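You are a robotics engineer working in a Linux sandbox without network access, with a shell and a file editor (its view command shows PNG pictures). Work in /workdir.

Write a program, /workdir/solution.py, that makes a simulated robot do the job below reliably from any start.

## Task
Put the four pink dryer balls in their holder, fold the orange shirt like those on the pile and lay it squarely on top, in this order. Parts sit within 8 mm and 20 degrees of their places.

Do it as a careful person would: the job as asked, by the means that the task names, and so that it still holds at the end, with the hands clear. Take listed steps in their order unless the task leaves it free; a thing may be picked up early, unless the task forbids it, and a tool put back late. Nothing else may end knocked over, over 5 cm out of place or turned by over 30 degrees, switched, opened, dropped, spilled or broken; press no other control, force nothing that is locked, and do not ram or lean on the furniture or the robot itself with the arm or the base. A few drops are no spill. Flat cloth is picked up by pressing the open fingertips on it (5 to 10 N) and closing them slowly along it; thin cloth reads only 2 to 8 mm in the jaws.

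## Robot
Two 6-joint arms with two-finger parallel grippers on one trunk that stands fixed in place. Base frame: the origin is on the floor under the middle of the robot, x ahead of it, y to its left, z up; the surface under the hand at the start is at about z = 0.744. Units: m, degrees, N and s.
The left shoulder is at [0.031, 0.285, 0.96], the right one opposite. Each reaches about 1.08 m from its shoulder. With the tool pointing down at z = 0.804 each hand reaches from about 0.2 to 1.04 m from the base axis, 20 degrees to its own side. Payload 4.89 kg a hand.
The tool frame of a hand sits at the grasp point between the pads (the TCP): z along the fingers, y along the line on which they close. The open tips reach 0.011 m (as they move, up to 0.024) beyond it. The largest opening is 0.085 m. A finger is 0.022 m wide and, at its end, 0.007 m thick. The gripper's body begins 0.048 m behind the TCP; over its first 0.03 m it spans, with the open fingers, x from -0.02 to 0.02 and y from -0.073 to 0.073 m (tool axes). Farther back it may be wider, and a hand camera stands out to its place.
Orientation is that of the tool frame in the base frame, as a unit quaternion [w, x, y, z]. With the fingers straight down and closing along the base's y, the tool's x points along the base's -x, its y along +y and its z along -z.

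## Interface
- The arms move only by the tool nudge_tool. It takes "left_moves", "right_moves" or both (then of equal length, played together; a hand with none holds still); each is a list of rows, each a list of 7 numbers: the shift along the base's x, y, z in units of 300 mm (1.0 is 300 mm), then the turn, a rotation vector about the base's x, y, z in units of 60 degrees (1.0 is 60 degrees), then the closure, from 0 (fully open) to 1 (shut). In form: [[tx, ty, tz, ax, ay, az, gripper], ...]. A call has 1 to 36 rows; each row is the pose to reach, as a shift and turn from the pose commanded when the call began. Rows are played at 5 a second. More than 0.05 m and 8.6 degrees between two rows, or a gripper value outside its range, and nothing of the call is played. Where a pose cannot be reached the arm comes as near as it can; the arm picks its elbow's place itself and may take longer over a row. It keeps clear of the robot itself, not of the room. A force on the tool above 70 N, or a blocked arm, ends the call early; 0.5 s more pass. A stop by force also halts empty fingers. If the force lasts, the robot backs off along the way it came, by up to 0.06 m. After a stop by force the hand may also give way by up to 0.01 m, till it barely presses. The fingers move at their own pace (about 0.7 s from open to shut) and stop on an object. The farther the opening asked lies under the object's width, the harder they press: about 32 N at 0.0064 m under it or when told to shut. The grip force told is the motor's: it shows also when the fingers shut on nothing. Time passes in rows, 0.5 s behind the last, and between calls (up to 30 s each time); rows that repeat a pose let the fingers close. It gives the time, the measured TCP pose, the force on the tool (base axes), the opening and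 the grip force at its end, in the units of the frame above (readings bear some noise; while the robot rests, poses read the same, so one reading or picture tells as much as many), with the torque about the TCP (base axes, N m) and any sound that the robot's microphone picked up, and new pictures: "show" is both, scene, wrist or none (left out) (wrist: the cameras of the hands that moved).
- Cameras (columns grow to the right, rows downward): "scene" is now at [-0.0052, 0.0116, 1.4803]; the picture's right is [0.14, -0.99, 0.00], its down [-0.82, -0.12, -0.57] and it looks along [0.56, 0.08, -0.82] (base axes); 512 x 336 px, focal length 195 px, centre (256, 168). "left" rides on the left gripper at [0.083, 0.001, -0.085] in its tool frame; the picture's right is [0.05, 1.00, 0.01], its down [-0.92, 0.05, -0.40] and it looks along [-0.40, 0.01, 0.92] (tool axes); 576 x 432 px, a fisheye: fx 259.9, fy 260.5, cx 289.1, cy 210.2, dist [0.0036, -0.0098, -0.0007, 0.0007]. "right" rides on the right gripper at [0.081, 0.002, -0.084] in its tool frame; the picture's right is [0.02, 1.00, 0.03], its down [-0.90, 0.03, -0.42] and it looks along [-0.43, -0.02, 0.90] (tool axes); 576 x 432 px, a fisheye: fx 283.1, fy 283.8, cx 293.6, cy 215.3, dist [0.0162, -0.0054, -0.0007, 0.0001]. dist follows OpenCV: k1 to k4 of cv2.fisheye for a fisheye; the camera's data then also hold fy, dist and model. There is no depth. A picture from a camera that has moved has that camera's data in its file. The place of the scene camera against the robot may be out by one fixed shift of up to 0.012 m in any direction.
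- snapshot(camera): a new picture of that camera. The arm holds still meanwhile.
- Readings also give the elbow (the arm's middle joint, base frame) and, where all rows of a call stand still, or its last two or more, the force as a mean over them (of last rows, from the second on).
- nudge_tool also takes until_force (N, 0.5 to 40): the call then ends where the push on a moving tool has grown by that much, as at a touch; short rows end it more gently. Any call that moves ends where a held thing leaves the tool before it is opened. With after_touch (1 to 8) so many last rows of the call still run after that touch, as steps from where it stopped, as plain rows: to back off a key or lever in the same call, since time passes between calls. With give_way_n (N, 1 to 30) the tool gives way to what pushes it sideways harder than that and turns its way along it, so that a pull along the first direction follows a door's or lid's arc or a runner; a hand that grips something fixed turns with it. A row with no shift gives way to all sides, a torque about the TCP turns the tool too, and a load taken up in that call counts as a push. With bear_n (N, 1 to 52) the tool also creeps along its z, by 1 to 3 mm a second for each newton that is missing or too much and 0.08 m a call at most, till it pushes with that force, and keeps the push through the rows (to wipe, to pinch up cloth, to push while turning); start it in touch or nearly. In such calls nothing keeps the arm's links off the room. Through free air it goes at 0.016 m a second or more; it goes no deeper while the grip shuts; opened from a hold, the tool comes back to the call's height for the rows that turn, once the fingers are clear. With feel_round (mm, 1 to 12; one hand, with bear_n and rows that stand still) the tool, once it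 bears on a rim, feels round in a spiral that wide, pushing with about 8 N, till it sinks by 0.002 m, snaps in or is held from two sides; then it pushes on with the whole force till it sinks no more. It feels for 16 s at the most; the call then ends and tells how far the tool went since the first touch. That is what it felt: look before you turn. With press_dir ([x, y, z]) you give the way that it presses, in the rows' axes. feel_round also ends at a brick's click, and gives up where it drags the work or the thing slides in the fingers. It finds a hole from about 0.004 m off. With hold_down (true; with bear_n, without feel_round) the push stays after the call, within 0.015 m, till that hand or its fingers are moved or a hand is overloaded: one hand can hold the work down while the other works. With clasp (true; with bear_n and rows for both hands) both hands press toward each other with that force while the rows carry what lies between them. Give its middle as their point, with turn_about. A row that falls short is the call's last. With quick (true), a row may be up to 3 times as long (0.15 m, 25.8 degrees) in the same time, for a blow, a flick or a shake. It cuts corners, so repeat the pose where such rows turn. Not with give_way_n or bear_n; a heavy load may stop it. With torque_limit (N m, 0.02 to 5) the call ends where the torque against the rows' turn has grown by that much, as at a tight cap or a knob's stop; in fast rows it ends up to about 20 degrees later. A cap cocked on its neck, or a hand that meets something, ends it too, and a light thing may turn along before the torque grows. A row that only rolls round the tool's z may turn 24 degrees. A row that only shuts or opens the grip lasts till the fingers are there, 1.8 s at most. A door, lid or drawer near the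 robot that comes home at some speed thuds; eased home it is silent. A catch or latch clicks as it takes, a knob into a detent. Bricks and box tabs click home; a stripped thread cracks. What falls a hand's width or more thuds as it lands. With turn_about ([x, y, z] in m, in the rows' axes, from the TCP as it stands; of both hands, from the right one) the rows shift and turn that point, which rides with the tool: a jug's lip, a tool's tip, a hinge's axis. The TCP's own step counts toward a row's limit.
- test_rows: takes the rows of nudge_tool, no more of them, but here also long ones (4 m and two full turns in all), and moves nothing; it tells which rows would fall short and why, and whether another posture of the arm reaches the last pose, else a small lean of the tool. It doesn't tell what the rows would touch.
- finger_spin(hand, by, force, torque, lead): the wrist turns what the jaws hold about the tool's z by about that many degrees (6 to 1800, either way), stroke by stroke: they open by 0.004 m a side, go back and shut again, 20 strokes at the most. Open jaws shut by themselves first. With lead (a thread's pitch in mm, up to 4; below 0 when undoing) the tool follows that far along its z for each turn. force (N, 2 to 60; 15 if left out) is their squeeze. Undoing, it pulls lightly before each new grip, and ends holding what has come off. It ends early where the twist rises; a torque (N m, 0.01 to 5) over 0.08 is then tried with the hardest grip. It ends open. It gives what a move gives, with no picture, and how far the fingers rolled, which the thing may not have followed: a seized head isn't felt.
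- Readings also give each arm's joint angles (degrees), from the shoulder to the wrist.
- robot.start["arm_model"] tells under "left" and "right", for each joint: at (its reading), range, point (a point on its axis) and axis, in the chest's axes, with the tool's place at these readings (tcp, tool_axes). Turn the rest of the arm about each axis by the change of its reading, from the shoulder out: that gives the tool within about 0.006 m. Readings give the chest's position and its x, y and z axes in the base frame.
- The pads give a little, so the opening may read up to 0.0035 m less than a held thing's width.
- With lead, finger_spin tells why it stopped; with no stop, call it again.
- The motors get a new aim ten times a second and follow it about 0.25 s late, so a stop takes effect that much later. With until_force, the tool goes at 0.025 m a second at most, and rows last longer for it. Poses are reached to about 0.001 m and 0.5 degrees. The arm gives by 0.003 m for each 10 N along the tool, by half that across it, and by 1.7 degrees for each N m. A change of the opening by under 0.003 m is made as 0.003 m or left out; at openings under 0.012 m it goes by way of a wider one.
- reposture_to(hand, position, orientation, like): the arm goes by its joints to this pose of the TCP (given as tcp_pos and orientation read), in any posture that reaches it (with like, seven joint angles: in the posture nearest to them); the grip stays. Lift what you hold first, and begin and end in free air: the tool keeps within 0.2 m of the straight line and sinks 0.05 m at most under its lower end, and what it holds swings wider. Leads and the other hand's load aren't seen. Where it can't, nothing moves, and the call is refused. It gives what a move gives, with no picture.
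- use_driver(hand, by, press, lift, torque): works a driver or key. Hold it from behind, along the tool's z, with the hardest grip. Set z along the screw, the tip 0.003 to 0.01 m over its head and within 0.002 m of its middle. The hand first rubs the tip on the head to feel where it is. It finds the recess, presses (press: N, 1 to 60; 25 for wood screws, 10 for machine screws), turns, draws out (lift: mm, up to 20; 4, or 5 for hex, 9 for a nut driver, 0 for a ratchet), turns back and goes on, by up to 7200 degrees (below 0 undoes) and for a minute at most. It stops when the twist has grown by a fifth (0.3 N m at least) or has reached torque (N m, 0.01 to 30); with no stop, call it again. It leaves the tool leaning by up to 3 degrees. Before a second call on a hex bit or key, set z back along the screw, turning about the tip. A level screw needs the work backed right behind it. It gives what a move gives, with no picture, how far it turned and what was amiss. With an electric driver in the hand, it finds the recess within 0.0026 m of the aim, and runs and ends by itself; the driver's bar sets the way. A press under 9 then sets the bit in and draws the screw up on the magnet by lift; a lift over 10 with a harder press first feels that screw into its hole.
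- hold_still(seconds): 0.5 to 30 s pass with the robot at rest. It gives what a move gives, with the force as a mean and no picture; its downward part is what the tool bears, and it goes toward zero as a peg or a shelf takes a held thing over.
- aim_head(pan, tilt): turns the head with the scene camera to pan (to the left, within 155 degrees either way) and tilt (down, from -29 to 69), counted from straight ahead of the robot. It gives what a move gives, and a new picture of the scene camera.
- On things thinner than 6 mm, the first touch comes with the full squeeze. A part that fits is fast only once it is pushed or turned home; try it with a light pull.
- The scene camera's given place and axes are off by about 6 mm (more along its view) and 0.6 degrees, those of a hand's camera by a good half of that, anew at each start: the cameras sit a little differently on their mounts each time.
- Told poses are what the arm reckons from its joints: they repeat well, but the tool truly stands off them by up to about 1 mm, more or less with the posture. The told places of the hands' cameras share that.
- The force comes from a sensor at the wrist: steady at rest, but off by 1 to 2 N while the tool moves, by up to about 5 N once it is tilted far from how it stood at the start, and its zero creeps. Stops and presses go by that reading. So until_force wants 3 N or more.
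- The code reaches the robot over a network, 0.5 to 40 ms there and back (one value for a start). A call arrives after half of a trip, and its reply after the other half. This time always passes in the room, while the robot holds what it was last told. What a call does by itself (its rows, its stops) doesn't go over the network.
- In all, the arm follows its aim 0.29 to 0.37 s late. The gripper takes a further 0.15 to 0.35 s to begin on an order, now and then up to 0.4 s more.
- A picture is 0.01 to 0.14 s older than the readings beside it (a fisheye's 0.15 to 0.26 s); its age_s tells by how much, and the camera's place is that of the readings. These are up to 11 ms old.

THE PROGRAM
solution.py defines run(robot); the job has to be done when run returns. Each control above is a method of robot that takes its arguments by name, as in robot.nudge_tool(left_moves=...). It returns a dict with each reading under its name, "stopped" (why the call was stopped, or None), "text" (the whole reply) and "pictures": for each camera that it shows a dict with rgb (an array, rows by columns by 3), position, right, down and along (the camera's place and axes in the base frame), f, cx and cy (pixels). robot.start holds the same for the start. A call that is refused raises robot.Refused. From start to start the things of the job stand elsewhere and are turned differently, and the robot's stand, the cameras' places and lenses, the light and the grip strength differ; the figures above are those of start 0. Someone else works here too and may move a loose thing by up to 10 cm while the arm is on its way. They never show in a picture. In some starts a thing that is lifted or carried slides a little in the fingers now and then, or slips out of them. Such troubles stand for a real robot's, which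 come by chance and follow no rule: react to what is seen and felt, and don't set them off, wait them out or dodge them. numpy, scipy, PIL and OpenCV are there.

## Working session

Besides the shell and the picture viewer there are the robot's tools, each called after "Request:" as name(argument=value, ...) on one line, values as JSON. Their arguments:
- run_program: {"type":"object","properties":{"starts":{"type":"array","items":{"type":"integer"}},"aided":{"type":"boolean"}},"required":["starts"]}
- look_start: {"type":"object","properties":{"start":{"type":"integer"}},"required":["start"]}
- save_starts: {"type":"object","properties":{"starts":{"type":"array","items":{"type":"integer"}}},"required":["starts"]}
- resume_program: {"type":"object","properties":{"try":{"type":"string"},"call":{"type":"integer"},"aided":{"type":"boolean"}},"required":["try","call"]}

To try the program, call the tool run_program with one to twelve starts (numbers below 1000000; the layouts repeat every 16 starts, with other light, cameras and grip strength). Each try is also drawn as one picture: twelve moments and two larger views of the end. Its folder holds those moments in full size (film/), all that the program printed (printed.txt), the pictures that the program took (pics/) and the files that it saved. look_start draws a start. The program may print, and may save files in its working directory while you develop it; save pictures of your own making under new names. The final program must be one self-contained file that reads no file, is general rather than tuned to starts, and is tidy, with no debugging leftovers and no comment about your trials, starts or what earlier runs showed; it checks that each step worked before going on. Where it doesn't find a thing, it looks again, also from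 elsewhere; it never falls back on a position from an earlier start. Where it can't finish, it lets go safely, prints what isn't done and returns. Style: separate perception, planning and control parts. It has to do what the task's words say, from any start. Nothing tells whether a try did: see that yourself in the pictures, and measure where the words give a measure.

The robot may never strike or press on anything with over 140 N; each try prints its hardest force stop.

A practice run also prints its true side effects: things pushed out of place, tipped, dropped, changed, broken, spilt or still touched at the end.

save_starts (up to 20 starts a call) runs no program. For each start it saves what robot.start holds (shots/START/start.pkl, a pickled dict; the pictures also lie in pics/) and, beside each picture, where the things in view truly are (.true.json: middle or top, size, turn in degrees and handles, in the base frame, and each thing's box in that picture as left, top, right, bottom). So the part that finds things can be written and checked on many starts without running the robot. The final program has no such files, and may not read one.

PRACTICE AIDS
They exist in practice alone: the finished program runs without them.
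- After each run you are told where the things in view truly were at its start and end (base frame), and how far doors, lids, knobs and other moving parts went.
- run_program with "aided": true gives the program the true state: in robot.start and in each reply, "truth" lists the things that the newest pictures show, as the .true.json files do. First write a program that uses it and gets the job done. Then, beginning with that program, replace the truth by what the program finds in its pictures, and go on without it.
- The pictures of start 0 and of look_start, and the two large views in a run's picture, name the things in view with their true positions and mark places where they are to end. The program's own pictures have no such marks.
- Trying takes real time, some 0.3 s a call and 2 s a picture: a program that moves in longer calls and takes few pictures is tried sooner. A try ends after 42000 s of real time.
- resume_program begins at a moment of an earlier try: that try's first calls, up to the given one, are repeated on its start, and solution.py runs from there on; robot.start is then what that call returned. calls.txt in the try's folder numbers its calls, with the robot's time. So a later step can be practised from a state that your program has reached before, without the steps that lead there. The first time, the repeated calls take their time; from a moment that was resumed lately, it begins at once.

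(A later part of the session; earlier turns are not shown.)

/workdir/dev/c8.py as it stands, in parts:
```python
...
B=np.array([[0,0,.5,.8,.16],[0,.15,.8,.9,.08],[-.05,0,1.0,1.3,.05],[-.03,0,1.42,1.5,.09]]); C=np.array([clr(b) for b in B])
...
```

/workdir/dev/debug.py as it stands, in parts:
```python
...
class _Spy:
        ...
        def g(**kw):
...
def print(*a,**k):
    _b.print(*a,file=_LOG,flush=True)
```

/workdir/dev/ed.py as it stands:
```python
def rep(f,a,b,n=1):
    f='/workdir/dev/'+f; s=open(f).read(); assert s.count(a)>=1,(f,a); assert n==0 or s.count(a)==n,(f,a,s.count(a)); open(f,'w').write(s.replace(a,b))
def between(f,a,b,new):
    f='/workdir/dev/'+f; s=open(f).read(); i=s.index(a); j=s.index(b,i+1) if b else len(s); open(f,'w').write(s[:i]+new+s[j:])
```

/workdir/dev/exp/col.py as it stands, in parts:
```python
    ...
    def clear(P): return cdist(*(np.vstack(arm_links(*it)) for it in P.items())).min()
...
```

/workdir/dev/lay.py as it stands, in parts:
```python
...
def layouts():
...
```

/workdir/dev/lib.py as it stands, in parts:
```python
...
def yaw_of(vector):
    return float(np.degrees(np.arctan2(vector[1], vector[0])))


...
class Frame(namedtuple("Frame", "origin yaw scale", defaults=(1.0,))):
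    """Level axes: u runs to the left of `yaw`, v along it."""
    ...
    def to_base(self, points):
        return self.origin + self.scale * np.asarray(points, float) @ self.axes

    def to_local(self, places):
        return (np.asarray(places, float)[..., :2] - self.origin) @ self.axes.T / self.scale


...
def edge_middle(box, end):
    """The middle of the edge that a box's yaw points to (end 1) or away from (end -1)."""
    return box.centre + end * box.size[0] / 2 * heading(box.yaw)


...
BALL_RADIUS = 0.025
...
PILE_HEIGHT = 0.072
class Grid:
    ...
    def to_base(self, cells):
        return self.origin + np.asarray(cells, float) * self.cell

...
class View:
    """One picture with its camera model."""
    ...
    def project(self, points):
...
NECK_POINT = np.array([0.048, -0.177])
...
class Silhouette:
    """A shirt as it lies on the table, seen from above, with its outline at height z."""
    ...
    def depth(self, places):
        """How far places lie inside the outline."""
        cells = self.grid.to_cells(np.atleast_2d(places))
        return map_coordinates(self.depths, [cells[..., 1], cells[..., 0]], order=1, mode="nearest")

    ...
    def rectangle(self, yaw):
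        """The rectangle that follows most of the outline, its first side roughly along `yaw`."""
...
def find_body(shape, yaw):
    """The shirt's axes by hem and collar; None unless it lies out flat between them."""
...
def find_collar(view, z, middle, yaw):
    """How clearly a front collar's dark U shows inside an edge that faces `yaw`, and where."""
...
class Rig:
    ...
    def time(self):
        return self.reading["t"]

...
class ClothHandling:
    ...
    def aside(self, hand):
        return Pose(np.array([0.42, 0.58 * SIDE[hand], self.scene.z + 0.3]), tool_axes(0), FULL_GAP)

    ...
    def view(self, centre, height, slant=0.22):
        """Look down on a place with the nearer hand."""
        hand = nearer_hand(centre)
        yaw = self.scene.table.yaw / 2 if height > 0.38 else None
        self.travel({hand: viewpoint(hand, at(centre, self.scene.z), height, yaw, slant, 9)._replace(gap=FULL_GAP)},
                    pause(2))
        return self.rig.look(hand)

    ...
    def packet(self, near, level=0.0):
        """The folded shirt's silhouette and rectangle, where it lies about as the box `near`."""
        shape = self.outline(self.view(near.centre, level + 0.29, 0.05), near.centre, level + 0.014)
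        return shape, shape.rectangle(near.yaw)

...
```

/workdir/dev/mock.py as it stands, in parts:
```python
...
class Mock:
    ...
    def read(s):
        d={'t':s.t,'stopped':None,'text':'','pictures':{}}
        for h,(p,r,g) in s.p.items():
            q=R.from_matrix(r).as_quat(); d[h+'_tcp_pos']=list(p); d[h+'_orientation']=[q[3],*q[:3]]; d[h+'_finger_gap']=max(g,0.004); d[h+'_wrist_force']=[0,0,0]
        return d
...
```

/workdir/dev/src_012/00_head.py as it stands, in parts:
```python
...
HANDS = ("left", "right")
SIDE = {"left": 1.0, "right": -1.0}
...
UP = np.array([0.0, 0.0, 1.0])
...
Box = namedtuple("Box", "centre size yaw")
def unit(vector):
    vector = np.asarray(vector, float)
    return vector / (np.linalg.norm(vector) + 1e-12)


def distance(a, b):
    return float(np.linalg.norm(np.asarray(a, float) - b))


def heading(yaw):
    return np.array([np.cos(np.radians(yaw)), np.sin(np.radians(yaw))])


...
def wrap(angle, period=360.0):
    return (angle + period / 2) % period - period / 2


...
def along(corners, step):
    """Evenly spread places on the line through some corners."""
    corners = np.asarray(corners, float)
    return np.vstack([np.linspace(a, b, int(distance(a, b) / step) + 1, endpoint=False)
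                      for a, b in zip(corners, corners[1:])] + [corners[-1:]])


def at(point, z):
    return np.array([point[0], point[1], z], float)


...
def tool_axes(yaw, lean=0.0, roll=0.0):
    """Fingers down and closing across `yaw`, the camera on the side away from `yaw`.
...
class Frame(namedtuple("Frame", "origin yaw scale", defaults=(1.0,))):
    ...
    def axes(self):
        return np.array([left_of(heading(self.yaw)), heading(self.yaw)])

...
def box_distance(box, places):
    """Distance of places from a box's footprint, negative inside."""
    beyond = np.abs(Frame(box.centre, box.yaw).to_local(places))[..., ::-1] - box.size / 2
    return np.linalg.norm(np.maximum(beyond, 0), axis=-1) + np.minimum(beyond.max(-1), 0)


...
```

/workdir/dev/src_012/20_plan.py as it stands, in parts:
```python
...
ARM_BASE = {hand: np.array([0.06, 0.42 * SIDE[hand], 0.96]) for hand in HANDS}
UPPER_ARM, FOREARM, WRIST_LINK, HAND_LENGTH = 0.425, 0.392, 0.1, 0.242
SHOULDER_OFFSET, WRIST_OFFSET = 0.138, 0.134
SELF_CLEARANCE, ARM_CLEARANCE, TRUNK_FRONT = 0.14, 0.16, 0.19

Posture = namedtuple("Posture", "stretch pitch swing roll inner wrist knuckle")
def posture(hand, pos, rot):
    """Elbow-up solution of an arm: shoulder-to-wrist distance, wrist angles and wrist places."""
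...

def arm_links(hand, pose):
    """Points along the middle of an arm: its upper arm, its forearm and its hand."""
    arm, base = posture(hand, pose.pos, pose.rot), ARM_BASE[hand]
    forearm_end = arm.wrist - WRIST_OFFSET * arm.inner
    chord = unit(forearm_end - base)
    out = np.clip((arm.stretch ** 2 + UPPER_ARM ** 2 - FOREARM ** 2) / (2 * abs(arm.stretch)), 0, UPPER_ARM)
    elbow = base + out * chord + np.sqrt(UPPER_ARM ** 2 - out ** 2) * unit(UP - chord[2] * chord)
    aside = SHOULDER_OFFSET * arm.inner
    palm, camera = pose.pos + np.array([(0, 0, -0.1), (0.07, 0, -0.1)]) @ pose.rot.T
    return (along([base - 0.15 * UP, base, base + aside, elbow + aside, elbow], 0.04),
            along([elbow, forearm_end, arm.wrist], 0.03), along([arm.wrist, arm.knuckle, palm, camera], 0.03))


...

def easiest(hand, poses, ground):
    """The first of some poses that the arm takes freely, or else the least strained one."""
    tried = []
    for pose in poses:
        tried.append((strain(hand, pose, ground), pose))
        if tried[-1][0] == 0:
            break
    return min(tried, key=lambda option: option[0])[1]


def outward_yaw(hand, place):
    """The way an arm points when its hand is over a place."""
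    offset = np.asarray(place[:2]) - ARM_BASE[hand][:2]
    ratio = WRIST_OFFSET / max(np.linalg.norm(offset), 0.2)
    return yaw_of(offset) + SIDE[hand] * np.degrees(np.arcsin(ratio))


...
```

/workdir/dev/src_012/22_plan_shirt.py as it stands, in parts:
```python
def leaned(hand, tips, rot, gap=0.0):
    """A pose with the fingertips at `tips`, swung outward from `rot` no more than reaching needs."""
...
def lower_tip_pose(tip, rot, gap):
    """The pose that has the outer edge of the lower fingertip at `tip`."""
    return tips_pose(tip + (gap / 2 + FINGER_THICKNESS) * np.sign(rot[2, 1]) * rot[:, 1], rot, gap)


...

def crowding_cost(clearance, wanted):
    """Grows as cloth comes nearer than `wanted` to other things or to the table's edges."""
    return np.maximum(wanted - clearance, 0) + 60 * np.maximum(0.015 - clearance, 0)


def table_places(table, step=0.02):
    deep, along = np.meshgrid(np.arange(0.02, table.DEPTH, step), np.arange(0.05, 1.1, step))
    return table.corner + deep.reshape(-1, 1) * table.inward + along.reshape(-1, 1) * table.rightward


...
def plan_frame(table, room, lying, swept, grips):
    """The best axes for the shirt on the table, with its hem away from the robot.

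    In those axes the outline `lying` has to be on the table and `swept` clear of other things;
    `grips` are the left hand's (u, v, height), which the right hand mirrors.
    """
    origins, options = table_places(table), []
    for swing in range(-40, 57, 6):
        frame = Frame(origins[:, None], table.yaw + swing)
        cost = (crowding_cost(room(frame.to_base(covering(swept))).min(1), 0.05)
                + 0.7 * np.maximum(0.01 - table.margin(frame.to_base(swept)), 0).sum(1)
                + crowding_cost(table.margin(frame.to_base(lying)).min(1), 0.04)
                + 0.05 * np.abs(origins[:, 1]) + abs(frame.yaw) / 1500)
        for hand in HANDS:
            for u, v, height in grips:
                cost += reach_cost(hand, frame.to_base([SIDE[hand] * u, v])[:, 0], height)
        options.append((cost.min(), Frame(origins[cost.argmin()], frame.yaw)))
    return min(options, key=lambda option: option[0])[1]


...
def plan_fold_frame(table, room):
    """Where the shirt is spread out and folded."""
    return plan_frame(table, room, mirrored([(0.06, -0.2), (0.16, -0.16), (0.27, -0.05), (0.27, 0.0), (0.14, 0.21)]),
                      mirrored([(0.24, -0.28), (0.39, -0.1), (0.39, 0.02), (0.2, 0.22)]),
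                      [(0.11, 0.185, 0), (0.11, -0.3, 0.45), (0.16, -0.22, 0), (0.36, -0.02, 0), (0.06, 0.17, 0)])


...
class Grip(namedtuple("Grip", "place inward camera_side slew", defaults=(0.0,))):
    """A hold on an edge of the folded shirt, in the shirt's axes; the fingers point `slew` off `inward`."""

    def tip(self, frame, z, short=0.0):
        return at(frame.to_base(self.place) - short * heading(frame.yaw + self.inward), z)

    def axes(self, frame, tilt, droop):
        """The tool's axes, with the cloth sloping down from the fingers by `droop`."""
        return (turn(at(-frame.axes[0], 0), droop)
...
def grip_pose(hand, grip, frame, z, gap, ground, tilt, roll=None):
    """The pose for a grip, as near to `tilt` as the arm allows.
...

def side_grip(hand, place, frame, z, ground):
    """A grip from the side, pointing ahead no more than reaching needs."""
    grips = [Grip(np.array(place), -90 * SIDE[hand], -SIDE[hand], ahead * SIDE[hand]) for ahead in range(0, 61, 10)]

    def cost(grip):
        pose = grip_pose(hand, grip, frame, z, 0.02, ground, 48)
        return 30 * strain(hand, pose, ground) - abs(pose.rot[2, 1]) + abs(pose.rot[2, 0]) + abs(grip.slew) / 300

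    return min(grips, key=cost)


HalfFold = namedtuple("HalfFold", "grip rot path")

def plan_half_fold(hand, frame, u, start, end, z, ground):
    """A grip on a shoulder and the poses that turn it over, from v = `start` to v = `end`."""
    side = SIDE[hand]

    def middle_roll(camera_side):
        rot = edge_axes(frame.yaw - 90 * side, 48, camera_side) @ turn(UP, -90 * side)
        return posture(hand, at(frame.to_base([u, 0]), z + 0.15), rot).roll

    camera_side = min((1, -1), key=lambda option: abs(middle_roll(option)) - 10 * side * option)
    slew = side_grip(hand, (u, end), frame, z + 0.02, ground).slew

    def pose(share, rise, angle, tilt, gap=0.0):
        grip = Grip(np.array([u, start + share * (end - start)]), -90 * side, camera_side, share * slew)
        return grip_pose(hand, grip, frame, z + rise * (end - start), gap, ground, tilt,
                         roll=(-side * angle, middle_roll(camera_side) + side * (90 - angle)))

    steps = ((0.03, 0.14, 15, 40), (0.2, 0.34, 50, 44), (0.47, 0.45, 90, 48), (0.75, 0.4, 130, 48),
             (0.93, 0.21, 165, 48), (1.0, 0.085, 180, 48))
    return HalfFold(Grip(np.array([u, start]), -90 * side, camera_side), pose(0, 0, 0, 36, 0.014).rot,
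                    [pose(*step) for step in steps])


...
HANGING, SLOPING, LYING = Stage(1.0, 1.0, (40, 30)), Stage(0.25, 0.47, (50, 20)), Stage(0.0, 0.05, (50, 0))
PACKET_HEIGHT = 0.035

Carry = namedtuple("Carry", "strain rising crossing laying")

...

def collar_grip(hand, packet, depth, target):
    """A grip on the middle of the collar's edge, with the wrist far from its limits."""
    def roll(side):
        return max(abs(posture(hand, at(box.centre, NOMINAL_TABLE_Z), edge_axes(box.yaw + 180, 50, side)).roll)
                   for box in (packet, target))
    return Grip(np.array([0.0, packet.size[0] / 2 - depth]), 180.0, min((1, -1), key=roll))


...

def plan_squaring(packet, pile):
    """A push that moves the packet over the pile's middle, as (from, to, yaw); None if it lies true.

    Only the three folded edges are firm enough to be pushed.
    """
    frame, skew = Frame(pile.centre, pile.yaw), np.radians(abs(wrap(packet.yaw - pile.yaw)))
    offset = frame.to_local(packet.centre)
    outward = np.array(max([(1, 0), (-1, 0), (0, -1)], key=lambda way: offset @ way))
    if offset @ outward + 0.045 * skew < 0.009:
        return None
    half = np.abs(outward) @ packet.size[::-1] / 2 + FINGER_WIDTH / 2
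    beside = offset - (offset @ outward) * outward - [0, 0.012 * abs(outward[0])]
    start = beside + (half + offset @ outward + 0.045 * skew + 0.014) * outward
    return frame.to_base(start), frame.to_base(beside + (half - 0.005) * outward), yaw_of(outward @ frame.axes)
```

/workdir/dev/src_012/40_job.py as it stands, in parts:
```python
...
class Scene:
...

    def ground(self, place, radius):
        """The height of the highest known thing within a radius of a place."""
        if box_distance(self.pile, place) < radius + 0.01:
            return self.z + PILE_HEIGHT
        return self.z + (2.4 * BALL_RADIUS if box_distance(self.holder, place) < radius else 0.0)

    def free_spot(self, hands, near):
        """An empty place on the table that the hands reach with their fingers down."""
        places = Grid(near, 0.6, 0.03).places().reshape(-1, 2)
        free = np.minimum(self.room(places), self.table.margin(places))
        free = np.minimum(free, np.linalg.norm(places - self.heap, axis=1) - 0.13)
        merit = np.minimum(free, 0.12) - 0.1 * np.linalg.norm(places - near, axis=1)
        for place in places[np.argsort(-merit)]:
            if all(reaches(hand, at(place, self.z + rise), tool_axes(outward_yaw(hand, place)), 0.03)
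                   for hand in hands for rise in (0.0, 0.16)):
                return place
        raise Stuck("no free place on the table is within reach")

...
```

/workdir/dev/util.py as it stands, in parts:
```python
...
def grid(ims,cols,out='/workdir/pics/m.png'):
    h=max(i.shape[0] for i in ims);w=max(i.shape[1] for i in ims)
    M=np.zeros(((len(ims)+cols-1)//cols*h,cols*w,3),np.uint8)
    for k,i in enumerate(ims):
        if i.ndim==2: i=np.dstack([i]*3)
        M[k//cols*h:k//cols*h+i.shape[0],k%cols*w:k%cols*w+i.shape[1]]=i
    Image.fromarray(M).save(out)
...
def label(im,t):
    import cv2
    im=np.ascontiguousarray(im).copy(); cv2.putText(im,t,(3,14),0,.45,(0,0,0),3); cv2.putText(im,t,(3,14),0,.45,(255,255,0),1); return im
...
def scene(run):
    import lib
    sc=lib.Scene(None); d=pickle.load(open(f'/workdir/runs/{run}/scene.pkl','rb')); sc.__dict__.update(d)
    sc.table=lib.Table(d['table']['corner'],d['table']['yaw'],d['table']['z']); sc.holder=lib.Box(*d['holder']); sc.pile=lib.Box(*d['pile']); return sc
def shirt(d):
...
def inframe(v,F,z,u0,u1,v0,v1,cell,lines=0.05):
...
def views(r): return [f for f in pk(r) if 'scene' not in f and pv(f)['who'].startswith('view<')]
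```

View /workdir/pics/m.png

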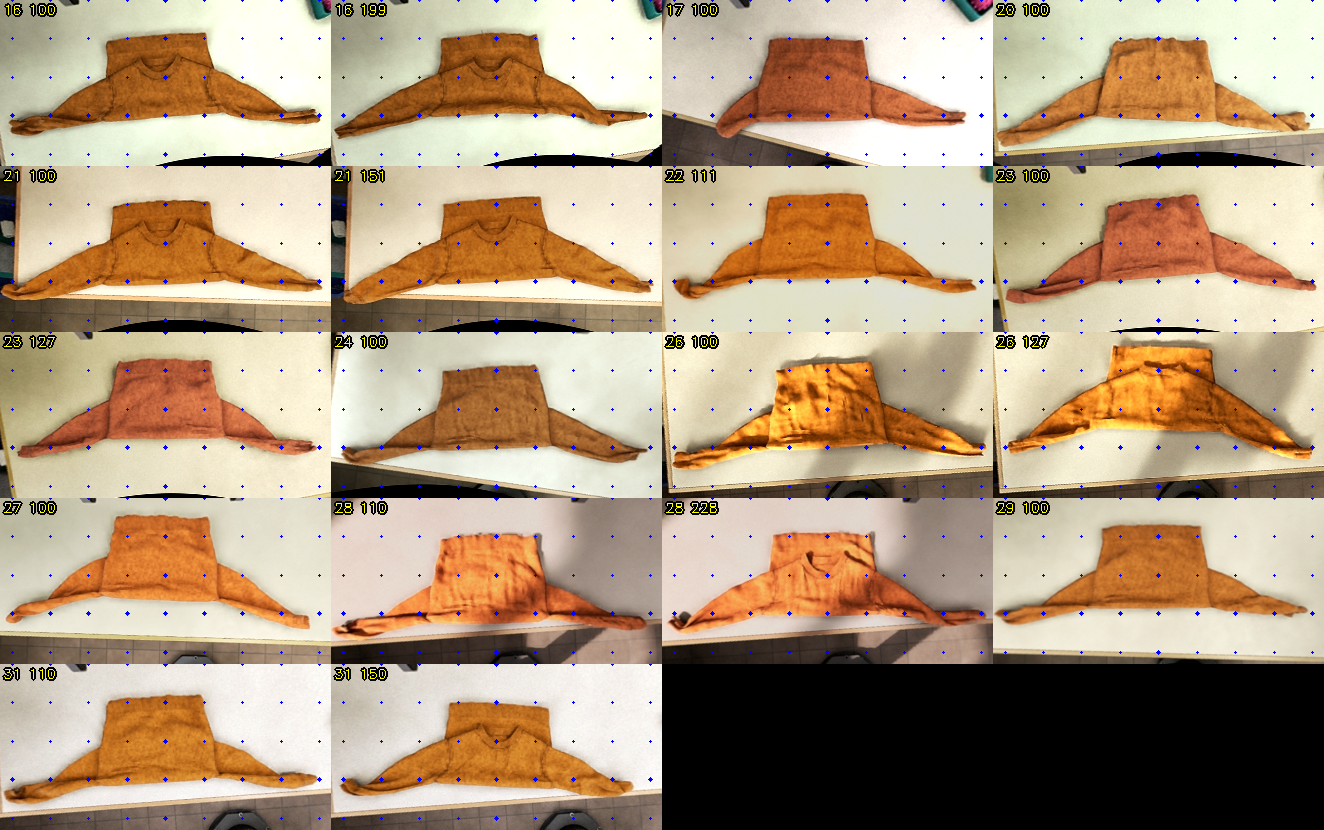

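```bash
cd /workdir/dev; cat > t16.py <<'E'
"t16.py batches : collar close views with the true side"
import cv2,sys,os; from util import *; from lib import *
def collect(pre):
  out=[]
  for r in sorted(os.listdir('/workdir/runs')):
    if not r.startswith(pre) or not os.path.exists(f'/workdir/runs/{r}/scene.pkl'): continue
    sc=scene(r); fs=views(r)
    for a,f in zip(fs,fs[1:]):
        if '_flat' in pv(a)['who'] and pv(f)['who'].startswith(('view<run','view<_shows','view<_lies')):
            v=View(pv(a)['pic']); G=find_body(Silhouette(v,sc.table,v.pos[:2],sc.z+.004),-15); t=shirt(pv(f))
            c=np.array(t['own_corners'])[:,:2] if t else None; s=np.sign(sum(c[i,0]*c[(i+1)%4,1]-c[i,1]*c[(i+1)%4,0] for i in range(4))) if t else 0
            out.append((r,f,sc,G,s))
  return out
if __name__=='__main__':
  ims=[]
  for r,f,sc,G,s in collect(tuple(sys.argv[1:])):
    v=View(pv(f)['pic']); im,px=inframe(v,G,sc.z+.004,-.08,.08,-.19,-.09,.0007,0)
    sco,p=find_collar(v,sc.z+.004,G.to_base([0,NECK_POINT[1]]),G.yaw+180)
    cv2.circle(im,tuple(px(G._replace(scale=1).to_local(p)).tolist()),3,(0,0,255),1)
    ims.append(label(im,f'{r[9:]} {s:+.0f} {sco:.3f}'))
  grid(ims,6)
E
python3 t16.py 012
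```

```text
(no output)
```

View /workdir/pics/m.png

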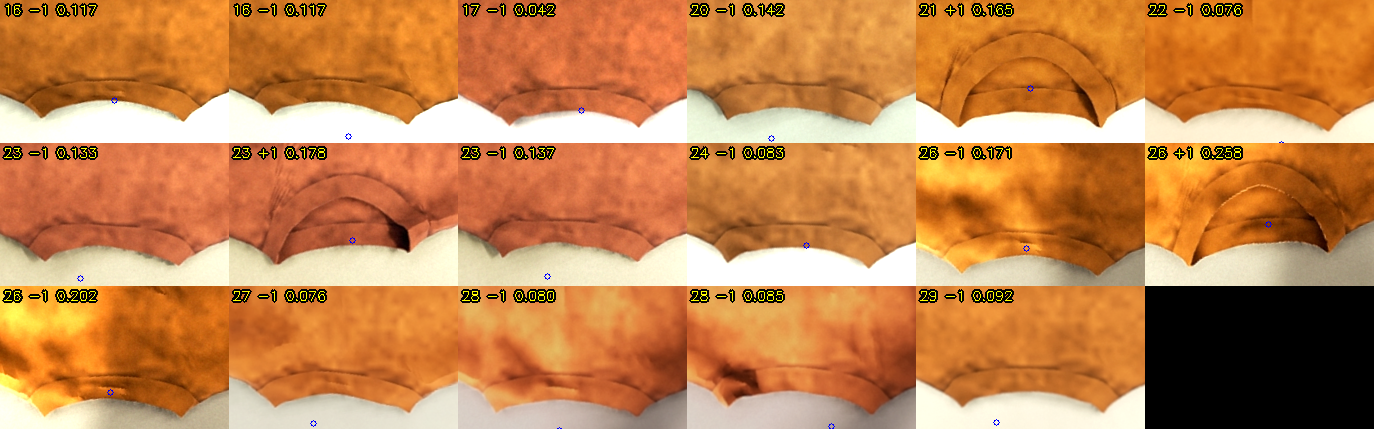

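```bash
cd /workdir/dev; cat > t17.py <<'E'
from t16 import *
import time
from scipy.ndimage import uniform_filter1d
def shade(view,places,z):
    light = np.log(view.rgb.astype(np.float32).sum(2) + 20)
    pixels = view.project(np.concatenate([places, np.full((*places.shape[:-1],1), z)],-1))
    return map_coordinates(light,[pixels[...,1],pixels[...,0]],order=1,mode='nearest')
def find_arch(view,z,frame,wide,near,far):
    "frame: origin at the neck edge, v toward the chest"
    cell=.0007
    us,vs=np.arange(-wide-.035,wide+.035,cell),np.arange(near-.03,far+.03,cell)
    places=frame.to_base(np.stack(np.meshgrid(us,vs),-1))
    light=cv2.GaussianBlur(shade(view,places,z),(0,0),1.0)
    ridge=np.clip(cv2.morphologyEx(light,cv2.MORPH_BLACKHAT,np.ones((7,1))),0,.05)
    best=(-1,)
    for radius in (.02,.026,.033,.041,.05):
        for slope in (-.3,-.15,0,.15,.3):
            x=np.linspace(-1,1,41)*min(.85*radius,.03)
            k=cv2.polylines(np.zeros((81,101),np.uint8),[np.round(np.c_[x,slope*x-x*x/2/radius]/cell+[50,40]).astype(np.int32)],False,1).astype(np.float32)
            sc=cv2.filter2D(ridge,-1,k/k.sum())[(vs>near)&(vs<far)][:,np.abs(us)<wide]
            i=np.unravel_index(sc.argmax(),sc.shape)
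            best=max(best,(sc.max(),sc.max()-np.median(sc),radius,tuple(places[(vs>near)&(vs<far)][:,np.abs(us)<wide][i])))
    return best
for r,f,sc,G,s in collect(('012',)):
    t0=time.time(); b=find_arch(View(pv(f)['pic']),sc.z+.004,Frame(G.to_base([0,NECK_POINT[1]]),G.yaw),.012,.042,.075); print(r[9:],s,np.round(b[:3],3),(G.to_local(b[3])-[0,NECK_POINT[1]]).round(3),round(time.time()-t0,2))
ims=[]
for r in sorted(glob.glob('/workdir/runs/01[12]_*')):
    r=os.path.basename(r); sc=scene(r); fs=[f for f in views(r) if 'packet' in pv(f)['who']]
    for f in fs[:1]+fs[1:][-1:]:
        d=pv(f); t=shirt(d); v=View(d['pic']); lev=PILE_HEIGHT*(t['top_z']-sc.z>.09); sh=Silhouette(v,sc.table,t['centre'],sc.z+lev+.014); B=sh.rectangle(yaw_of(np.subtract(t['neck'],t['centre'])))
        F=Frame(edge_middle(B,1),B.yaw+180); b=find_arch(v,sc.z+lev+.03,F,.04,.025,.115); b2=find_arch(v,sc.z+lev+.03,Frame(edge_middle(B,-1),B.yaw),.04,.025,.1)
        G=Frame(B.centre,B.yaw); im,px=inframe(v,G,sc.z+lev+.03,-.11,.11,-.1,.11,.0013,0); cv2.circle(im,tuple(px(G.to_local(b[3])).tolist()),3,(0,0,255),1)
        ims.append(label(im,f'{r[9:]} {b[1]*1000:.0f}/{b2[1]*1000:.0f} {(F.to_local(b[3])*1000).round().astype(int)}'))
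grid(ims,9)
E
python3 t17.py
```

```text
16 -1.0 [0.017 0.015 0.02 ] [-0.004  0.066] 0.04
16 -1.0 [0.016 0.014 0.02 ] [0.012 0.058] 0.04
17 -1.0 [0.017 0.013 0.02 ] [0.006 0.06 ] 0.04
20 -1.0 [0.014 0.012 0.02 ] [0.006 0.066] 0.04
21 1.0 [0.049 0.039 0.02 ] [-0.004  0.048] 0.04
22 -1.0 [0.011 0.008 0.033] [-0.01   0.042] 0.04
23 -1.0 [0.017 0.014 0.02 ] [-0.002  0.063] 0.04
23 1.0 [0.048 0.041 0.05 ] [-0.01  0.06] 0.04
23 -1.0 [0.014 0.012 0.02 ] [-0.007  0.065] 0.04
24 -1.0 [0.013 0.011 0.02 ] [0.006 0.066] 0.04
26 -1.0 [0.023 0.022 0.02 ] [0.006 0.055] 0.04
26 1.0 [0.045 0.036 0.05 ] [-0.003  0.068] 0.04
26 -1.0 [0.019 0.016 0.026] [-0.011  0.055] 0.04
27 -1.0 [0.014 0.013 0.02 ] [0.006 0.061] 0.04
28 -1.0 [0.01  0.008 0.033] [-0.011  0.042] 0.04
28 -1.0 [0.013 0.011 0.041] [-0.011  0.058] 0.04
29 -1.0 [0.01  0.009 0.02 ] [0.001 0.067] 0.04
```

View /workdir/pics/m.png

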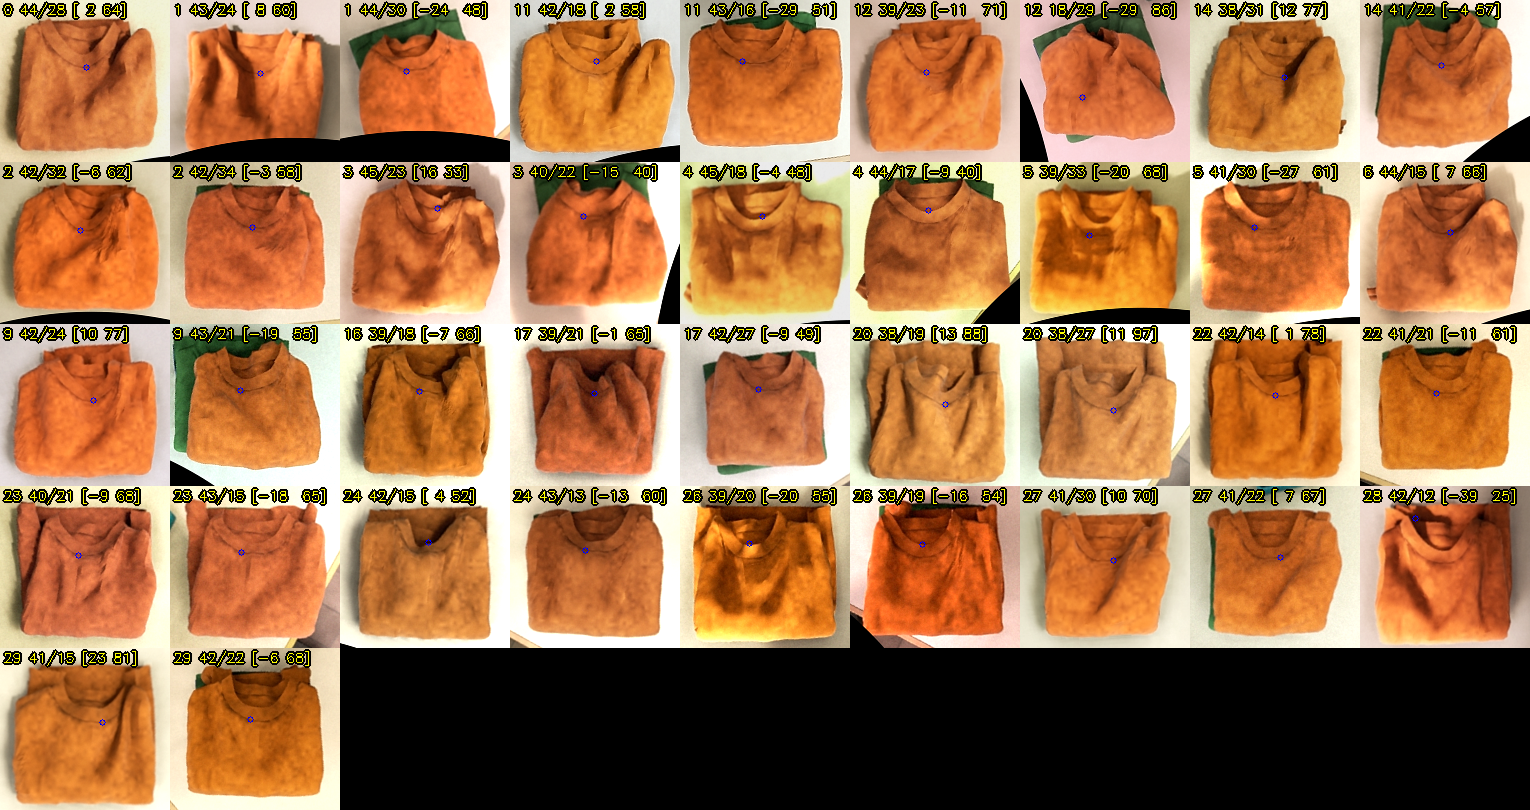

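```bash
cd /workdir/dev; cat > /tmp/e1.py <<'E'
import sys; sys.path.insert(0,'/workdir/dev')
from ed import *
f='src/20_plan.py'
rep(f,'''SELF_CLEARANCE, ARM_CLEARANCE, TRUNK_FRONT = 0.14, 0.16, 0.19
''','''SELF_CLEARANCE, HEAD_CLEARANCE, ARM_CLEARANCE, TRUNK_FRONT = 0.022, 0.03, 0.035, 0.17
BEARABLE_STRAIN = 0.008

# The neck and the head as spheres (x, y, z, radius).
HEAD_SPHERES = np.array([(-0.08, 0.0, z, 0.035) for z in np.linspace(0.9, 1.3, 7)] + [(-0.1, 0.0, 1.5, 0.13)])
# The spheres that cover the links of an arm, as (share of the way along the link, radius).
LINK_SPHERES = [np.array(spheres) for spheres in (
    [(0.0, 0.066), (0.5, 0.066), (1.0, 0.066)],                                   # column
    [(0.06, 0.083), (0.3, 0.052), (0.45, 0.052), (0.6, 0.052), (0.91, 0.112)],    # upper arm
    [(0.0, 0.075)] + [(share, 0.05) for share in np.linspace(0.2, 1, 8)],         # forearm
    [(0.33, 0.049), (0.67, 0.049)],                                               # wrist's offset
    [(0.0, 0.047), (0.5, 0.046), (1.0, 0.046)],                                   # wrist's link
    [(-0.08, 0.042), (0.2, 0.043), (0.4, 0.043), (0.65, 0.06), (1.0, 0.02)],      # hand
    [(1.0, 0.036)])]                                                              # camera
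''')
between(f,'def arm_links(','def easiest(','''def link_spheres(hand, pose, arm):
    """For each link of an arm, the spheres (x, y, z, radius) that cover it."""
    base, forearm_end = ARM_BASE[hand], arm.wrist - WRIST_OFFSET * arm.inner
    chord = unit(forearm_end - base)
    out = min((arm.stretch ** 2 + UPPER_ARM ** 2 - FOREARM ** 2) / (2 * abs(arm.stretch) + 1e-9), UPPER_ARM)
    upper_arm = out * chord + np.sqrt(UPPER_ARM ** 2 - out ** 2) * unit(UP - chord[2] * chord)
    shoulder = base + SHOULDER_OFFSET * arm.inner
    links = ((base - 0.16 * UP, base), (shoulder, shoulder + upper_arm), (base + upper_arm, forearm_end),
             (forearm_end, arm.wrist), (arm.wrist, arm.knuckle), (arm.knuckle, pose.pos),
             (pose.pos, pose.pos + pose.rot @ [0.07, 0.0, -0.1]))
    return [np.hstack([start + spheres[:, :1] * (end - start), spheres[:, 1:]])
            for (start, end), spheres in zip(links, LINK_SPHERES)]


def arm_spheres(hand, pose):
    return np.vstack(link_spheres(hand, pose, posture(hand, pose.pos, pose.rot)))


def clearance(spheres, others):
    return (cdist(spheres[:, :3], others[:, :3]) - spheres[:, 3:] - others[:, 3]).min()


def strain(hand, pose, ground):
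    """Zero where an arm takes a pose freely; `ground(places, radii)` is the height of what lies below."""
    arm = posture(hand, pose.pos, pose.rot)
    on_hand = pose.pos + np.array([(0.088, 0, -0.09), (0, 0.068, -0.055), (0, -0.068, -0.055)]) @ pose.rot.T
    bulges = np.array([arm.wrist, arm.wrist - WRIST_OFFSET * arm.inner, arm.knuckle, *on_hand])
    radii = np.array([0.085, 0.065, 0.07, 0.04, 0.006, 0.006])
    links = link_spheres(hand, pose, arm)
    root, end = np.vstack(links[:2]), np.vstack(links[4:])
    return max(0.0, (ground(bulges, radii) + radii - bulges[:, 2]).max(),
               arm.stretch + 0.015 - UPPER_ARM - FOREARM, 0.2 - arm.stretch, (arm.pitch - 260) / 500,
               (abs(arm.swing) - 66) / 500, (abs(arm.roll) - 165) / 500, SELF_CLEARANCE - clearance(root, end),
               HEAD_CLEARANCE - clearance(root, HEAD_SPHERES),
               np.minimum(TRUNK_FRONT - end[:, 0], 0.5 - np.abs(end[:, 1])).max())


def clash(*arms):
    """Zero where arms, given as spheres, keep clear of each other."""
    return max(0.0, ARM_CLEARANCE - clearance(*arms)) if len(arms) == 2 else 0.0


def joint_strain(poses, ground):
    """Zero where the hands take their poses freely at the same time."""
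    return max(clash(*(arm_spheres(*item) for item in poses.items())),
               *(strain(*item, ground) for item in poses.items()))


''')
rep(f,'''def crowding_cost(clearance, wanted):
    """Grows as cloth comes nearer than `wanted` to other things or to the table's edges."""
    return np.maximum(wanted - clearance, 0) + 60 * np.maximum(0.015 - clearance, 0)''','''def crowding_cost(free, wanted):
    """Grows as cloth comes nearer than `wanted` to other things or to the table's edges."""
    return np.maximum(wanted - free, 0) + 60 * np.maximum(0.015 - free, 0)''') if 'def crowding_cost' in open('/workdir/dev/'+f).read() else None
f='src/22_plan_shirt.py'
if 'def crowding_cost' in open('/workdir/dev/'+f).read():
    rep(f,'(clearance, wanted)','(free, wanted)'); rep(f,'wanted - clearance, 0) + 60 * np.maximum(0.015 - clearance','wanted - free, 0) + 60 * np.maximum(0.015 - free')
rep(f,'''    deep, along = np.meshgrid(np.arange(0.02, table.DEPTH, step), np.arange(0.05, 1.1, step))
    return table.corner + deep.reshape(-1, 1) * table.inward + along.reshape(-1, 1) * table.rightward''','''    deep, aside = np.meshgrid(np.arange(0.02, table.DEPTH, step), np.arange(0.05, 1.1, step))
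    return table.corner + deep.reshape(-1, 1) * table.inward + aside.reshape(-1, 1) * table.rightward''')
rep(f,'''        options.append((cost.min(), Frame(origins[cost.argmin()], frame.yaw)))
    return min(options, key=lambda option: option[0])[1]
''','''        options += [(cost[index], Frame(origins[index], frame.yaw)) for index in np.argsort(cost)[:40]]

    def crossing(frame):
        return max(clash(*(arm_spheres(hand, leaned(hand, at(frame.to_base([SIDE[hand] * u, v]), table.z + height),
                                                    tool_axes(frame.yaw))) for hand in HANDS))
                   for u, v, height in grips if u > 0.1)

    return cheapest(options, lambda frame: 40 * crossing(frame))[1]
''')
rep(f,'(0.11, -0.3, 0.45)','(0.105, -0.33, 0.49)')
rep('src/20_plan.py','''def outward_yaw(''','''def cheapest(options, surcharge):
    """The best of some (cost, option), with a `surcharge(option)` worked out only where it matters."""
    best = np.inf, None
    for cost, option in sorted(options, key=lambda entry: entry[0]):
        if cost >= best[0]:
            break
        best = min(best, (cost + surcharge(option), option), key=lambda entry: entry[0])
    return best


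def outward_yaw(''')
rep(f,'''    def tip(self, frame, z, short=0.0):
        return at(frame.to_base(self.place) - short * heading(frame.yaw + self.inward), z)
''','''    def tip(self, frame, z, short=0.0):
        """Where the fingertips are on their way in, `short` of the grip's depth."""
        way = heading(frame.yaw + self.inward + 0.7 * self.slew) / heading(0.7 * self.slew)[0]
        return at(frame.to_base(self.place) - short * (1 + abs(self.slew) / 300) * way, z)
''')
between(f,'def side_grip(','HalfFold = ','''def side_grips(hand, place, slews):
    return [Grip(np.array(place), -90 * SIDE[hand], -SIDE[hand], slew * SIDE[hand]) for slew in slews]


def awkwardness(*angles):
    """What it costs, beside a strain, to be off the best angles by so much."""
    return np.sum(np.square(angles)) / 1200 ** 2


def gripping_cost(hand, grip, frame, z, ground):
    pose = grip_pose(hand, grip, frame, z, 0.024, ground, 48)
    droop, tilt = np.degrees(np.arcsin(np.abs(pose.rot[2, :2])))
    return strain(hand, pose, ground) + awkwardness(2.5 * (48 - tilt), 2.5 * droop, grip.slew)


''')
rep(f,'''    slew = side_grip(hand, (u, end), frame, z + 0.02, ground).slew
''','''    slew = min(side_grips(hand, (u, end), range(0, 61, 10)),
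               key=lambda grip: gripping_cost(hand, grip, frame, z + 0.02, ground)).slew
''')
between(f,'Carry = namedtuple(','def collar_grip(','''Carry = namedtuple("Carry", "grips rots rising crossing laying leaving")


def holding_pose(grip, packet, z, stage, angles):
    """The pose of a hand that holds a packet at a stage of laying it on a surface at height z."""
    frame, length = Frame(packet.centre, packet.yaw), grip.place[1] + packet.size[0] / 2
    tip = grip._replace(place=grip.place - [0, stage.back * length]).tip(frame, z + stage.rise * length)
    return lower_tip_pose(tip, grip.axes(frame, *angles), 0.008)._replace(gap=0.0)


def holding_choices(hand, grip, packet, z, stage, ground, wanted):
    """(cost, tilt and droop, the arm's spheres) for the ways in which a hand can hold the packet."""
    def below(places, radii):
        on_packet = (stage is LYING) & (box_distance(packet, places) < radii - 0.01)
        return np.maximum(ground(places, radii), on_packet * (z + PACKET_HEIGHT))

    found = []
    for angles in product(range(0, 61, 10), range(-40, 61, 10)):
        pose = holding_pose(grip, packet, z, stage, angles)
        cost = strain(hand, pose, below)
        if cost < BEARABLE_STRAIN:
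            found.append((cost + awkwardness(*np.subtract(angles, wanted)), angles, arm_spheres(hand, pose)))
    return found


def best_together(choices):
    """The cost and the angles of the best choice for each hand, with the arms clear of each other."""
    cost, best = cheapest(((sum(choice[0] for choice in pair), pair) for pair in product(*choices)),
                          lambda pair: clash(*(choice[2] for choice in pair)))
    return cost, best and [choice[1] for choice in best]


def grip_pairs(places, packet, z, target, target_z, ground):
    """Grips on both sides of the packet, those first that are easiest to take and to lay on the target."""
    def options(hand):
        return [(grip, gripping_cost(hand, grip, Frame(packet.centre, packet.yaw), z, ground),
                 holding_choices(hand, grip, target, target_z, LYING, ground, LYING.angles))
                for grip in side_grips(hand, places[hand], range(-60, 61, 20))]

    pairs = []
    for pair in product(*map(options, HANDS)):
        grips, costs, choices = zip(*pair)
        pairs.append((sum(costs) + best_together(choices)[0], dict(zip(HANDS, grips))))
    return [grips for cost, grips in sorted(pairs, key=lambda pair: pair[0]) if cost < 2 * BEARABLE_STRAIN]


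def plan_carry(grips, depth, packet, z, target, target_z, ground):
    """Poses that lift the packet till it hangs and lay it on the target; None if the arms cannot."""
    def box(share):
        return Box(packet.centre + share * (target.centre - packet.centre), packet.size,
                   packet.yaw + share * wrap(target.yaw - packet.yaw))

    def poses(share, level, stage, angles):
        return {hand: holding_pose(grips[hand], box(share), level, stage, pair) for hand, pair in zip(grips, angles)}

    def opened(short, rise):
        return {hand: lower_tip_pose(grip.tip(Frame(target.centre, target.yaw), target_z + rise, short),
                                     laying[-1][hand].rot, 0.036) for hand, grip in grips.items()}

    high, stations = max(z, target_z) + 0.025, (0.0, 0.45, 0.7, 0.85, 1.0)
    steps = [(0.0, z, SLOPING), *((share, high, HANGING) for share in stations),
             *((1.0, target_z, stage) for stage in (HANGING, SLOPING, LYING))]
    keys = []
    for share, level, stage in reversed(steps):
        wanted = np.add(stage.angles, keys[0] if keys else [stage.angles] * 2) / 2
        keys.insert(0, best_together([holding_choices(hand, grips[hand], box(share), level, stage, ground, angles)
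                                      for hand, angles in zip(grips, wanted)])[1])
        if keys[0] is None:
            return None
    shares = (1 - np.cos(np.linspace(0, np.pi, int(distance(packet.centre, target.centre) / 0.018) + 6))) / 2
    crossing = [poses(share, high, HANGING, interp1d(stations, keys[1:-3], axis=0)(share)) for share in shares[1:]]
    solved = [poses(*step, angles) for step, angles in zip(steps, keys)]
    rising, laying = solved[:2], solved[-3:]
    leaving = [opened(0.012, 0.007), opened(depth + 0.012, 0.016), opened(depth + 0.016, 0.07)]
    taking = {hand: grip_pose(hand, grip, Frame(packet.centre, packet.yaw), z, 0.024, ground, 48)
              for hand, grip in grips.items()}
    if any(joint_strain(step, ground) > BEARABLE_STRAIN for step in (taking, *solved, *crossing, *leaving)):
        return None
    return Carry(grips, {hand: pose.rot for hand, pose in taking.items()}, rising, crossing, laying, leaving)


def plan_side_carry(places, depth, *task):
    """The best carry with one hand at each of two places; `task` is as for `plan_carry`."""
    carries = (plan_carry(grips, depth, *task) for grips in grip_pairs(places, *task)[:12])
    return next(filter(None, carries), None)


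''')
between(f,'def plan_squaring(',None,'')
rep('src/00_head.py','from scipy.ndimage','from scipy.interpolate import interp1d\nfrom scipy.ndimage')
between('src/40_job.py','    def ground(','    def free_spot(','''    def ground(self, places, radii):
        """The height of the highest known thing within a radius of each place."""
        return self.z + np.maximum(PILE_HEIGHT * (box_distance(self.pile, places) < radii + 0.01),
                                   2.4 * BALL_RADIUS * (box_distance(self.holder, places) < radii))

''')
E
python3 /tmp/e1.py; python3 build.py
cat > t6.py <<'E'
import time,cv2,sys; from lay import *; import lib
def ang(h,g,p,F):
    for a in product(range(0,61,10),range(-40,61,10)):
        if np.allclose(g.axes(F,*a),p.rot,atol=1e-3): return f'{a[0]},{a[1]}'
for s,sc in layouts().items():
    if sys.argv[1:] and str(s) not in sys.argv[1:]: continue
    T=sc.table; t0=time.time(); G=plan_fold_frame(T,sc.room); t1=time.time(); sc.pile=sc.pile._replace(yaw=sc.pile.yaw+3.5)
    pk_=Box(G.to_base([0,.107]),np.array([.176,.176]),G.yaw); F=Frame(sc.pile.centre,sc.pile.yaw)
    pl={h:(SIDE[h]*.054,.05) for h in HANDS}
    c=plan_side_carry(pl,.03,pk_,sc.z,sc.pile,sc.z+.072,sc.ground)
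    print(s,G.origin.round(2),G.yaw,f'{t1-t0:.1f}s',c and [f"{h[0]} slew {g.slew:.0f} take {np.degrees(np.arcsin(abs(c.rots[h][2,1::-1]))).round()} lay "+' '.join(ang(h,g,p[h],F) for p in c.laying) for h,g in c.grips.items()],f't={time.time()-t1:.1f}')
E
python3 t6.py
```

```text
0 [0.66 0.14] -36.5 0.6s ['l slew 0 take [48.  0.] lay 40,20 50,20 50,20', 'r slew -20 take [44.  0.] lay 20,0 40,0 50,0'] t=2.8
1 [ 0.75 -0.22] 1.0 0.6s None t=0.3
2 [0.7  0.16] -26.0 0.5s ['l slew 0 take [48.  0.] lay 40,20 50,10 50,0', 'r slew -0 take [44.  0.] lay 40,20 50,10 50,0'] t=0.9
3 [0.66 0.27] -31.0 0.6s ['l slew 0 take [48.  0.] lay 40,20 40,10 40,10', 'r slew 20 take [44.  0.] lay 40,20 50,10 50,0'] t=1.4
4 [0.76 0.15] -21.0 0.6s ['l slew 60 take [48.  0.] lay 40,20 40,20 30,20', 'r slew -0 take [48.  0.] lay 40,20 50,10 50,0'] t=0.8
5 [0.79 0.13] -15.0 0.6s ['l slew 20 take [48.  0.] lay 40,20 50,10 50,0', 'r slew -0 take [48.  0.] lay 40,20 50,10 50,0'] t=0.9
6 [0.66 0.18] -36.0 0.6s ['l slew 0 take [48.  0.] lay 40,-30 50,10 50,0', 'r slew -0 take [48.  0.] lay 30,10 50,10 50,0'] t=0.9
7 [0.69 0.19] -31.5 0.6s ['l slew 20 take [48.  0.] lay 40,20 50,10 50,0', 'r slew -0 take [48.  0.] lay 30,10 40,0 40,0'] t=1.3
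8 [0.67 0.  ] -5.0 0.6s ['l slew 0 take [48.  0.] lay 40,-10 50,10 50,0', 'r slew -0 take [48.  0.] lay 40,20 50,10 50,0'] t=0.8
9 [0.77 0.08] -26.5 0.5s ['l slew 20 take [49.  5.] lay 40,20 50,10 50,0', 'r slew -0 take [48.  0.] lay 40,20 50,10 50,0'] t=0.9
10 [0.69 0.13] -25.5 0.5s ['l slew 0 take [48.  0.] lay 40,20 50,10 50,0', 'r slew -0 take [48.  0.] lay 40,20 50,10 50,0'] t=1.0
11 [0.74 0.09] -27.5 0.6s ['l slew 20 take [48.  0.] lay 40,20 50,10 50,0', 'r slew -0 take [48.  0.] lay 40,20 50,10 50,0'] t=0.9
12 [0.72 0.2 ] -20.5 0.6s None t=4.1
13 [0.69 0.03] -3.5 0.6s ['l slew 0 take [48.  0.] lay 40,-10 50,10 50,0', 'r slew -0 take [48.  0.] lay 30,20 50,10 50,0'] t=0.9
14 [0.73 0.18] -24.0 0.5s ['l slew 0 take [48.  5.] lay 40,30 40,30 40,30', 'r slew -0 take [44.  0.] lay 40,20 50,10 50,0'] t=0.8
15 [0.69 0.39] -22.0 0.8s ['l slew 0 take [48.  0.] lay 40,20 50,10 50,0', 'r slew -0 take [40.  0.] lay 40,20 50,10 50,0'] t=1.0
```

```bash
cd /workdir/dev; cat > t10.py <<'E'
import time,cv2,sys; from lay import *; import lib
sc=layouts()[int(sys.argv[1])]
T=sc.table; G=plan_fold_frame(T,sc.room); sc.pile=sc.pile._replace(yaw=sc.pile.yaw+3.5)
pk_=Box(G.to_base([0,.107]),np.array([.176,.176]),G.yaw); F=Frame(pk_.centre,G.yaw)
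pl={h:(SIDE[h]*.054,.05) for h in HANDS}; task=(pk_,sc.z,sc.pile,sc.z+.072,sc.ground)
_b=lib.best_together; log=[]
def B(c): r=_b(c); log.append(f"{r[0]*1000:.0f}{r[1]}".replace(' ','')); return r
_j=lib.joint_strain; n=[0]
def J(p,g):
    r=_j(p,g); n[0]+=1
    if r>.008: log.append(f"FAIL {n[0]} {r:.3f} {[round(float(strain(*it,g)),3) for it in p.items()]}")
    return r
P=grip_pairs(pl,*task); lib.best_together=B; lib.joint_strain=J; print(len(P))
for g in P[:16]:
    log.clear(); n[0]=0; c=plan_carry(g,.03,*task); print([int(x.slew) for x in g.values()],c is not None,*log)
E
python3 t10.py 12
```

```text
45
[0, 0] False 1[(40,-10),(20,10)] 0[(30,-10),(20,10)] 2[(30,-40),(10,20)] 1[(40,-40),(10,20)] 0[(40,-10),(20,20)] 0[(40,10),(30,20)] 0[(40,20),(30,20)] 0[(40,20),(30,20)] 0[(40,20),(40,20)] FAIL 43 0.055 [0.0, 0.017]
[0, -20] False 1[(50,-10),(20,0)] 0[(40,-10),(20,20)] 2[(40,-40),(10,20)] 1[(40,-40),(10,20)] 0[(40,-10),(20,20)] 0[(40,10),(30,20)] 0[(40,20),(30,20)] 0[(40,20),(30,20)] 0[(40,20),(40,20)] FAIL 43 0.088 [0.0, 0.016]
[0, 20] False 1[(40,-10),(20,10)] 0[(30,-10),(20,10)] 2[(30,-40),(10,20)] 1[(40,-40),(10,20)] 0[(40,-10),(20,20)] 0[(40,10),(30,20)] 0[(40,20),(30,20)] 0[(40,20),(30,20)] 0[(40,20),(40,20)] FAIL 43 0.062 [0.0, 0.021]
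[20, 0] False 1[(30,-10),(20,10)] 1[(30,-20),(20,10)] infNone
[20, -20] False 1[(40,-10),(20,10)] 1[(50,-10),(10,10)] infNone
[0, -40] False 0[(40,-10),(30,10)] 0[(40,0),(20,10)] 2[(40,-40),(20,20)] 1[(40,-40),(20,20)] 0[(40,-10),(30,20)] 0[(40,10),(30,20)] 0[(40,20),(30,20)] 0[(40,20),(30,20)] 0[(40,20),(40,20)] FAIL 43 0.034 [0.0, 0.032]
[20, 20] False 1[(30,-10),(20,10)] 1[(30,-20),(20,10)] infNone
[0, 40] False 1[(40,0),(20,0)] 0[(40,0),(20,20)] 2[(40,-40),(20,20)] 1[(40,-40),(20,20)] 0[(40,-10),(30,30)] 0[(40,10),(30,30)] 0[(40,20),(30,30)] 0[(40,20),(30,30)] 0[(40,20),(40,20)] FAIL 43 0.097 [0.0, 0.03]
[20, -40] False 1[(50,0),(20,0)] 1[(50,-10),(10,10)] infNone
[20, 40] False 1[(50,0),(20,0)] 1[(50,-10),(10,10)] infNone
[0, -60] False 0[(40,-10),(50,0)] 0[(30,-10),(40,10)] 2[(30,-40),(30,20)] 1[(40,-40),(20,20)] 0[(40,-10),(30,20)] 0[(40,10),(30,20)] 0[(40,20),(30,20)] 0[(40,20),(30,20)] 0[(40,20),(40,20)] FAIL 43 0.046 [0.0, 0.046]
[-20, 0] False 1[(50,0),(20,0)] 0[(40,0),(20,10)] 1[(60,-10),(10,20)] 1[(60,-10),(10,20)] 0[(50,10),(20,20)] 0[(40,20),(30,20)] 0[(40,20),(30,20)] 0[(40,20),(30,20)] 0[(40,20),(40,20)] FAIL 43 0.054 [0.0, 0.025]
[20, -60] False 0[(50,0),(30,0)] 1[(50,-10),(20,10)] infNone
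[-20, 20] False 1[(50,0),(20,0)] 0[(40,0),(20,10)] 1[(60,-10),(10,20)] 1[(60,-10),(10,20)] 0[(50,10),(20,20)] 0[(40,20),(30,20)] 0[(40,20),(30,20)] 0[(40,20),(30,20)] 0[(40,20),(40,20)] FAIL 43 0.062 [0.0, 0.031]
[-20, -20] False 1[(50,0),(20,0)] 0[(50,0),(20,10)] 1[(60,-10),(10,20)] 1[(60,-10),(10,20)] 0[(50,10),(20,20)] 0[(40,20),(30,20)] 0[(40,20),(30,20)] 0[(40,20),(30,20)] 0[(40,20),(40,20)] FAIL 43 0.045 [0.0, 0.016]
[-20, -40] False 0[(50,0),(30,0)] 0[(50,10),(20,10)] 1[(60,-10),(10,20)] 1[(60,-10),(10,20)] 0[(50,10),(20,20)] 0[(40,20),(30,20)] 0[(40,20),(30,20)] 0[(40,20),(30,20)] 0[(40,20),(40,20)] FAIL 43 0.034 [0.0, 0.034]
```

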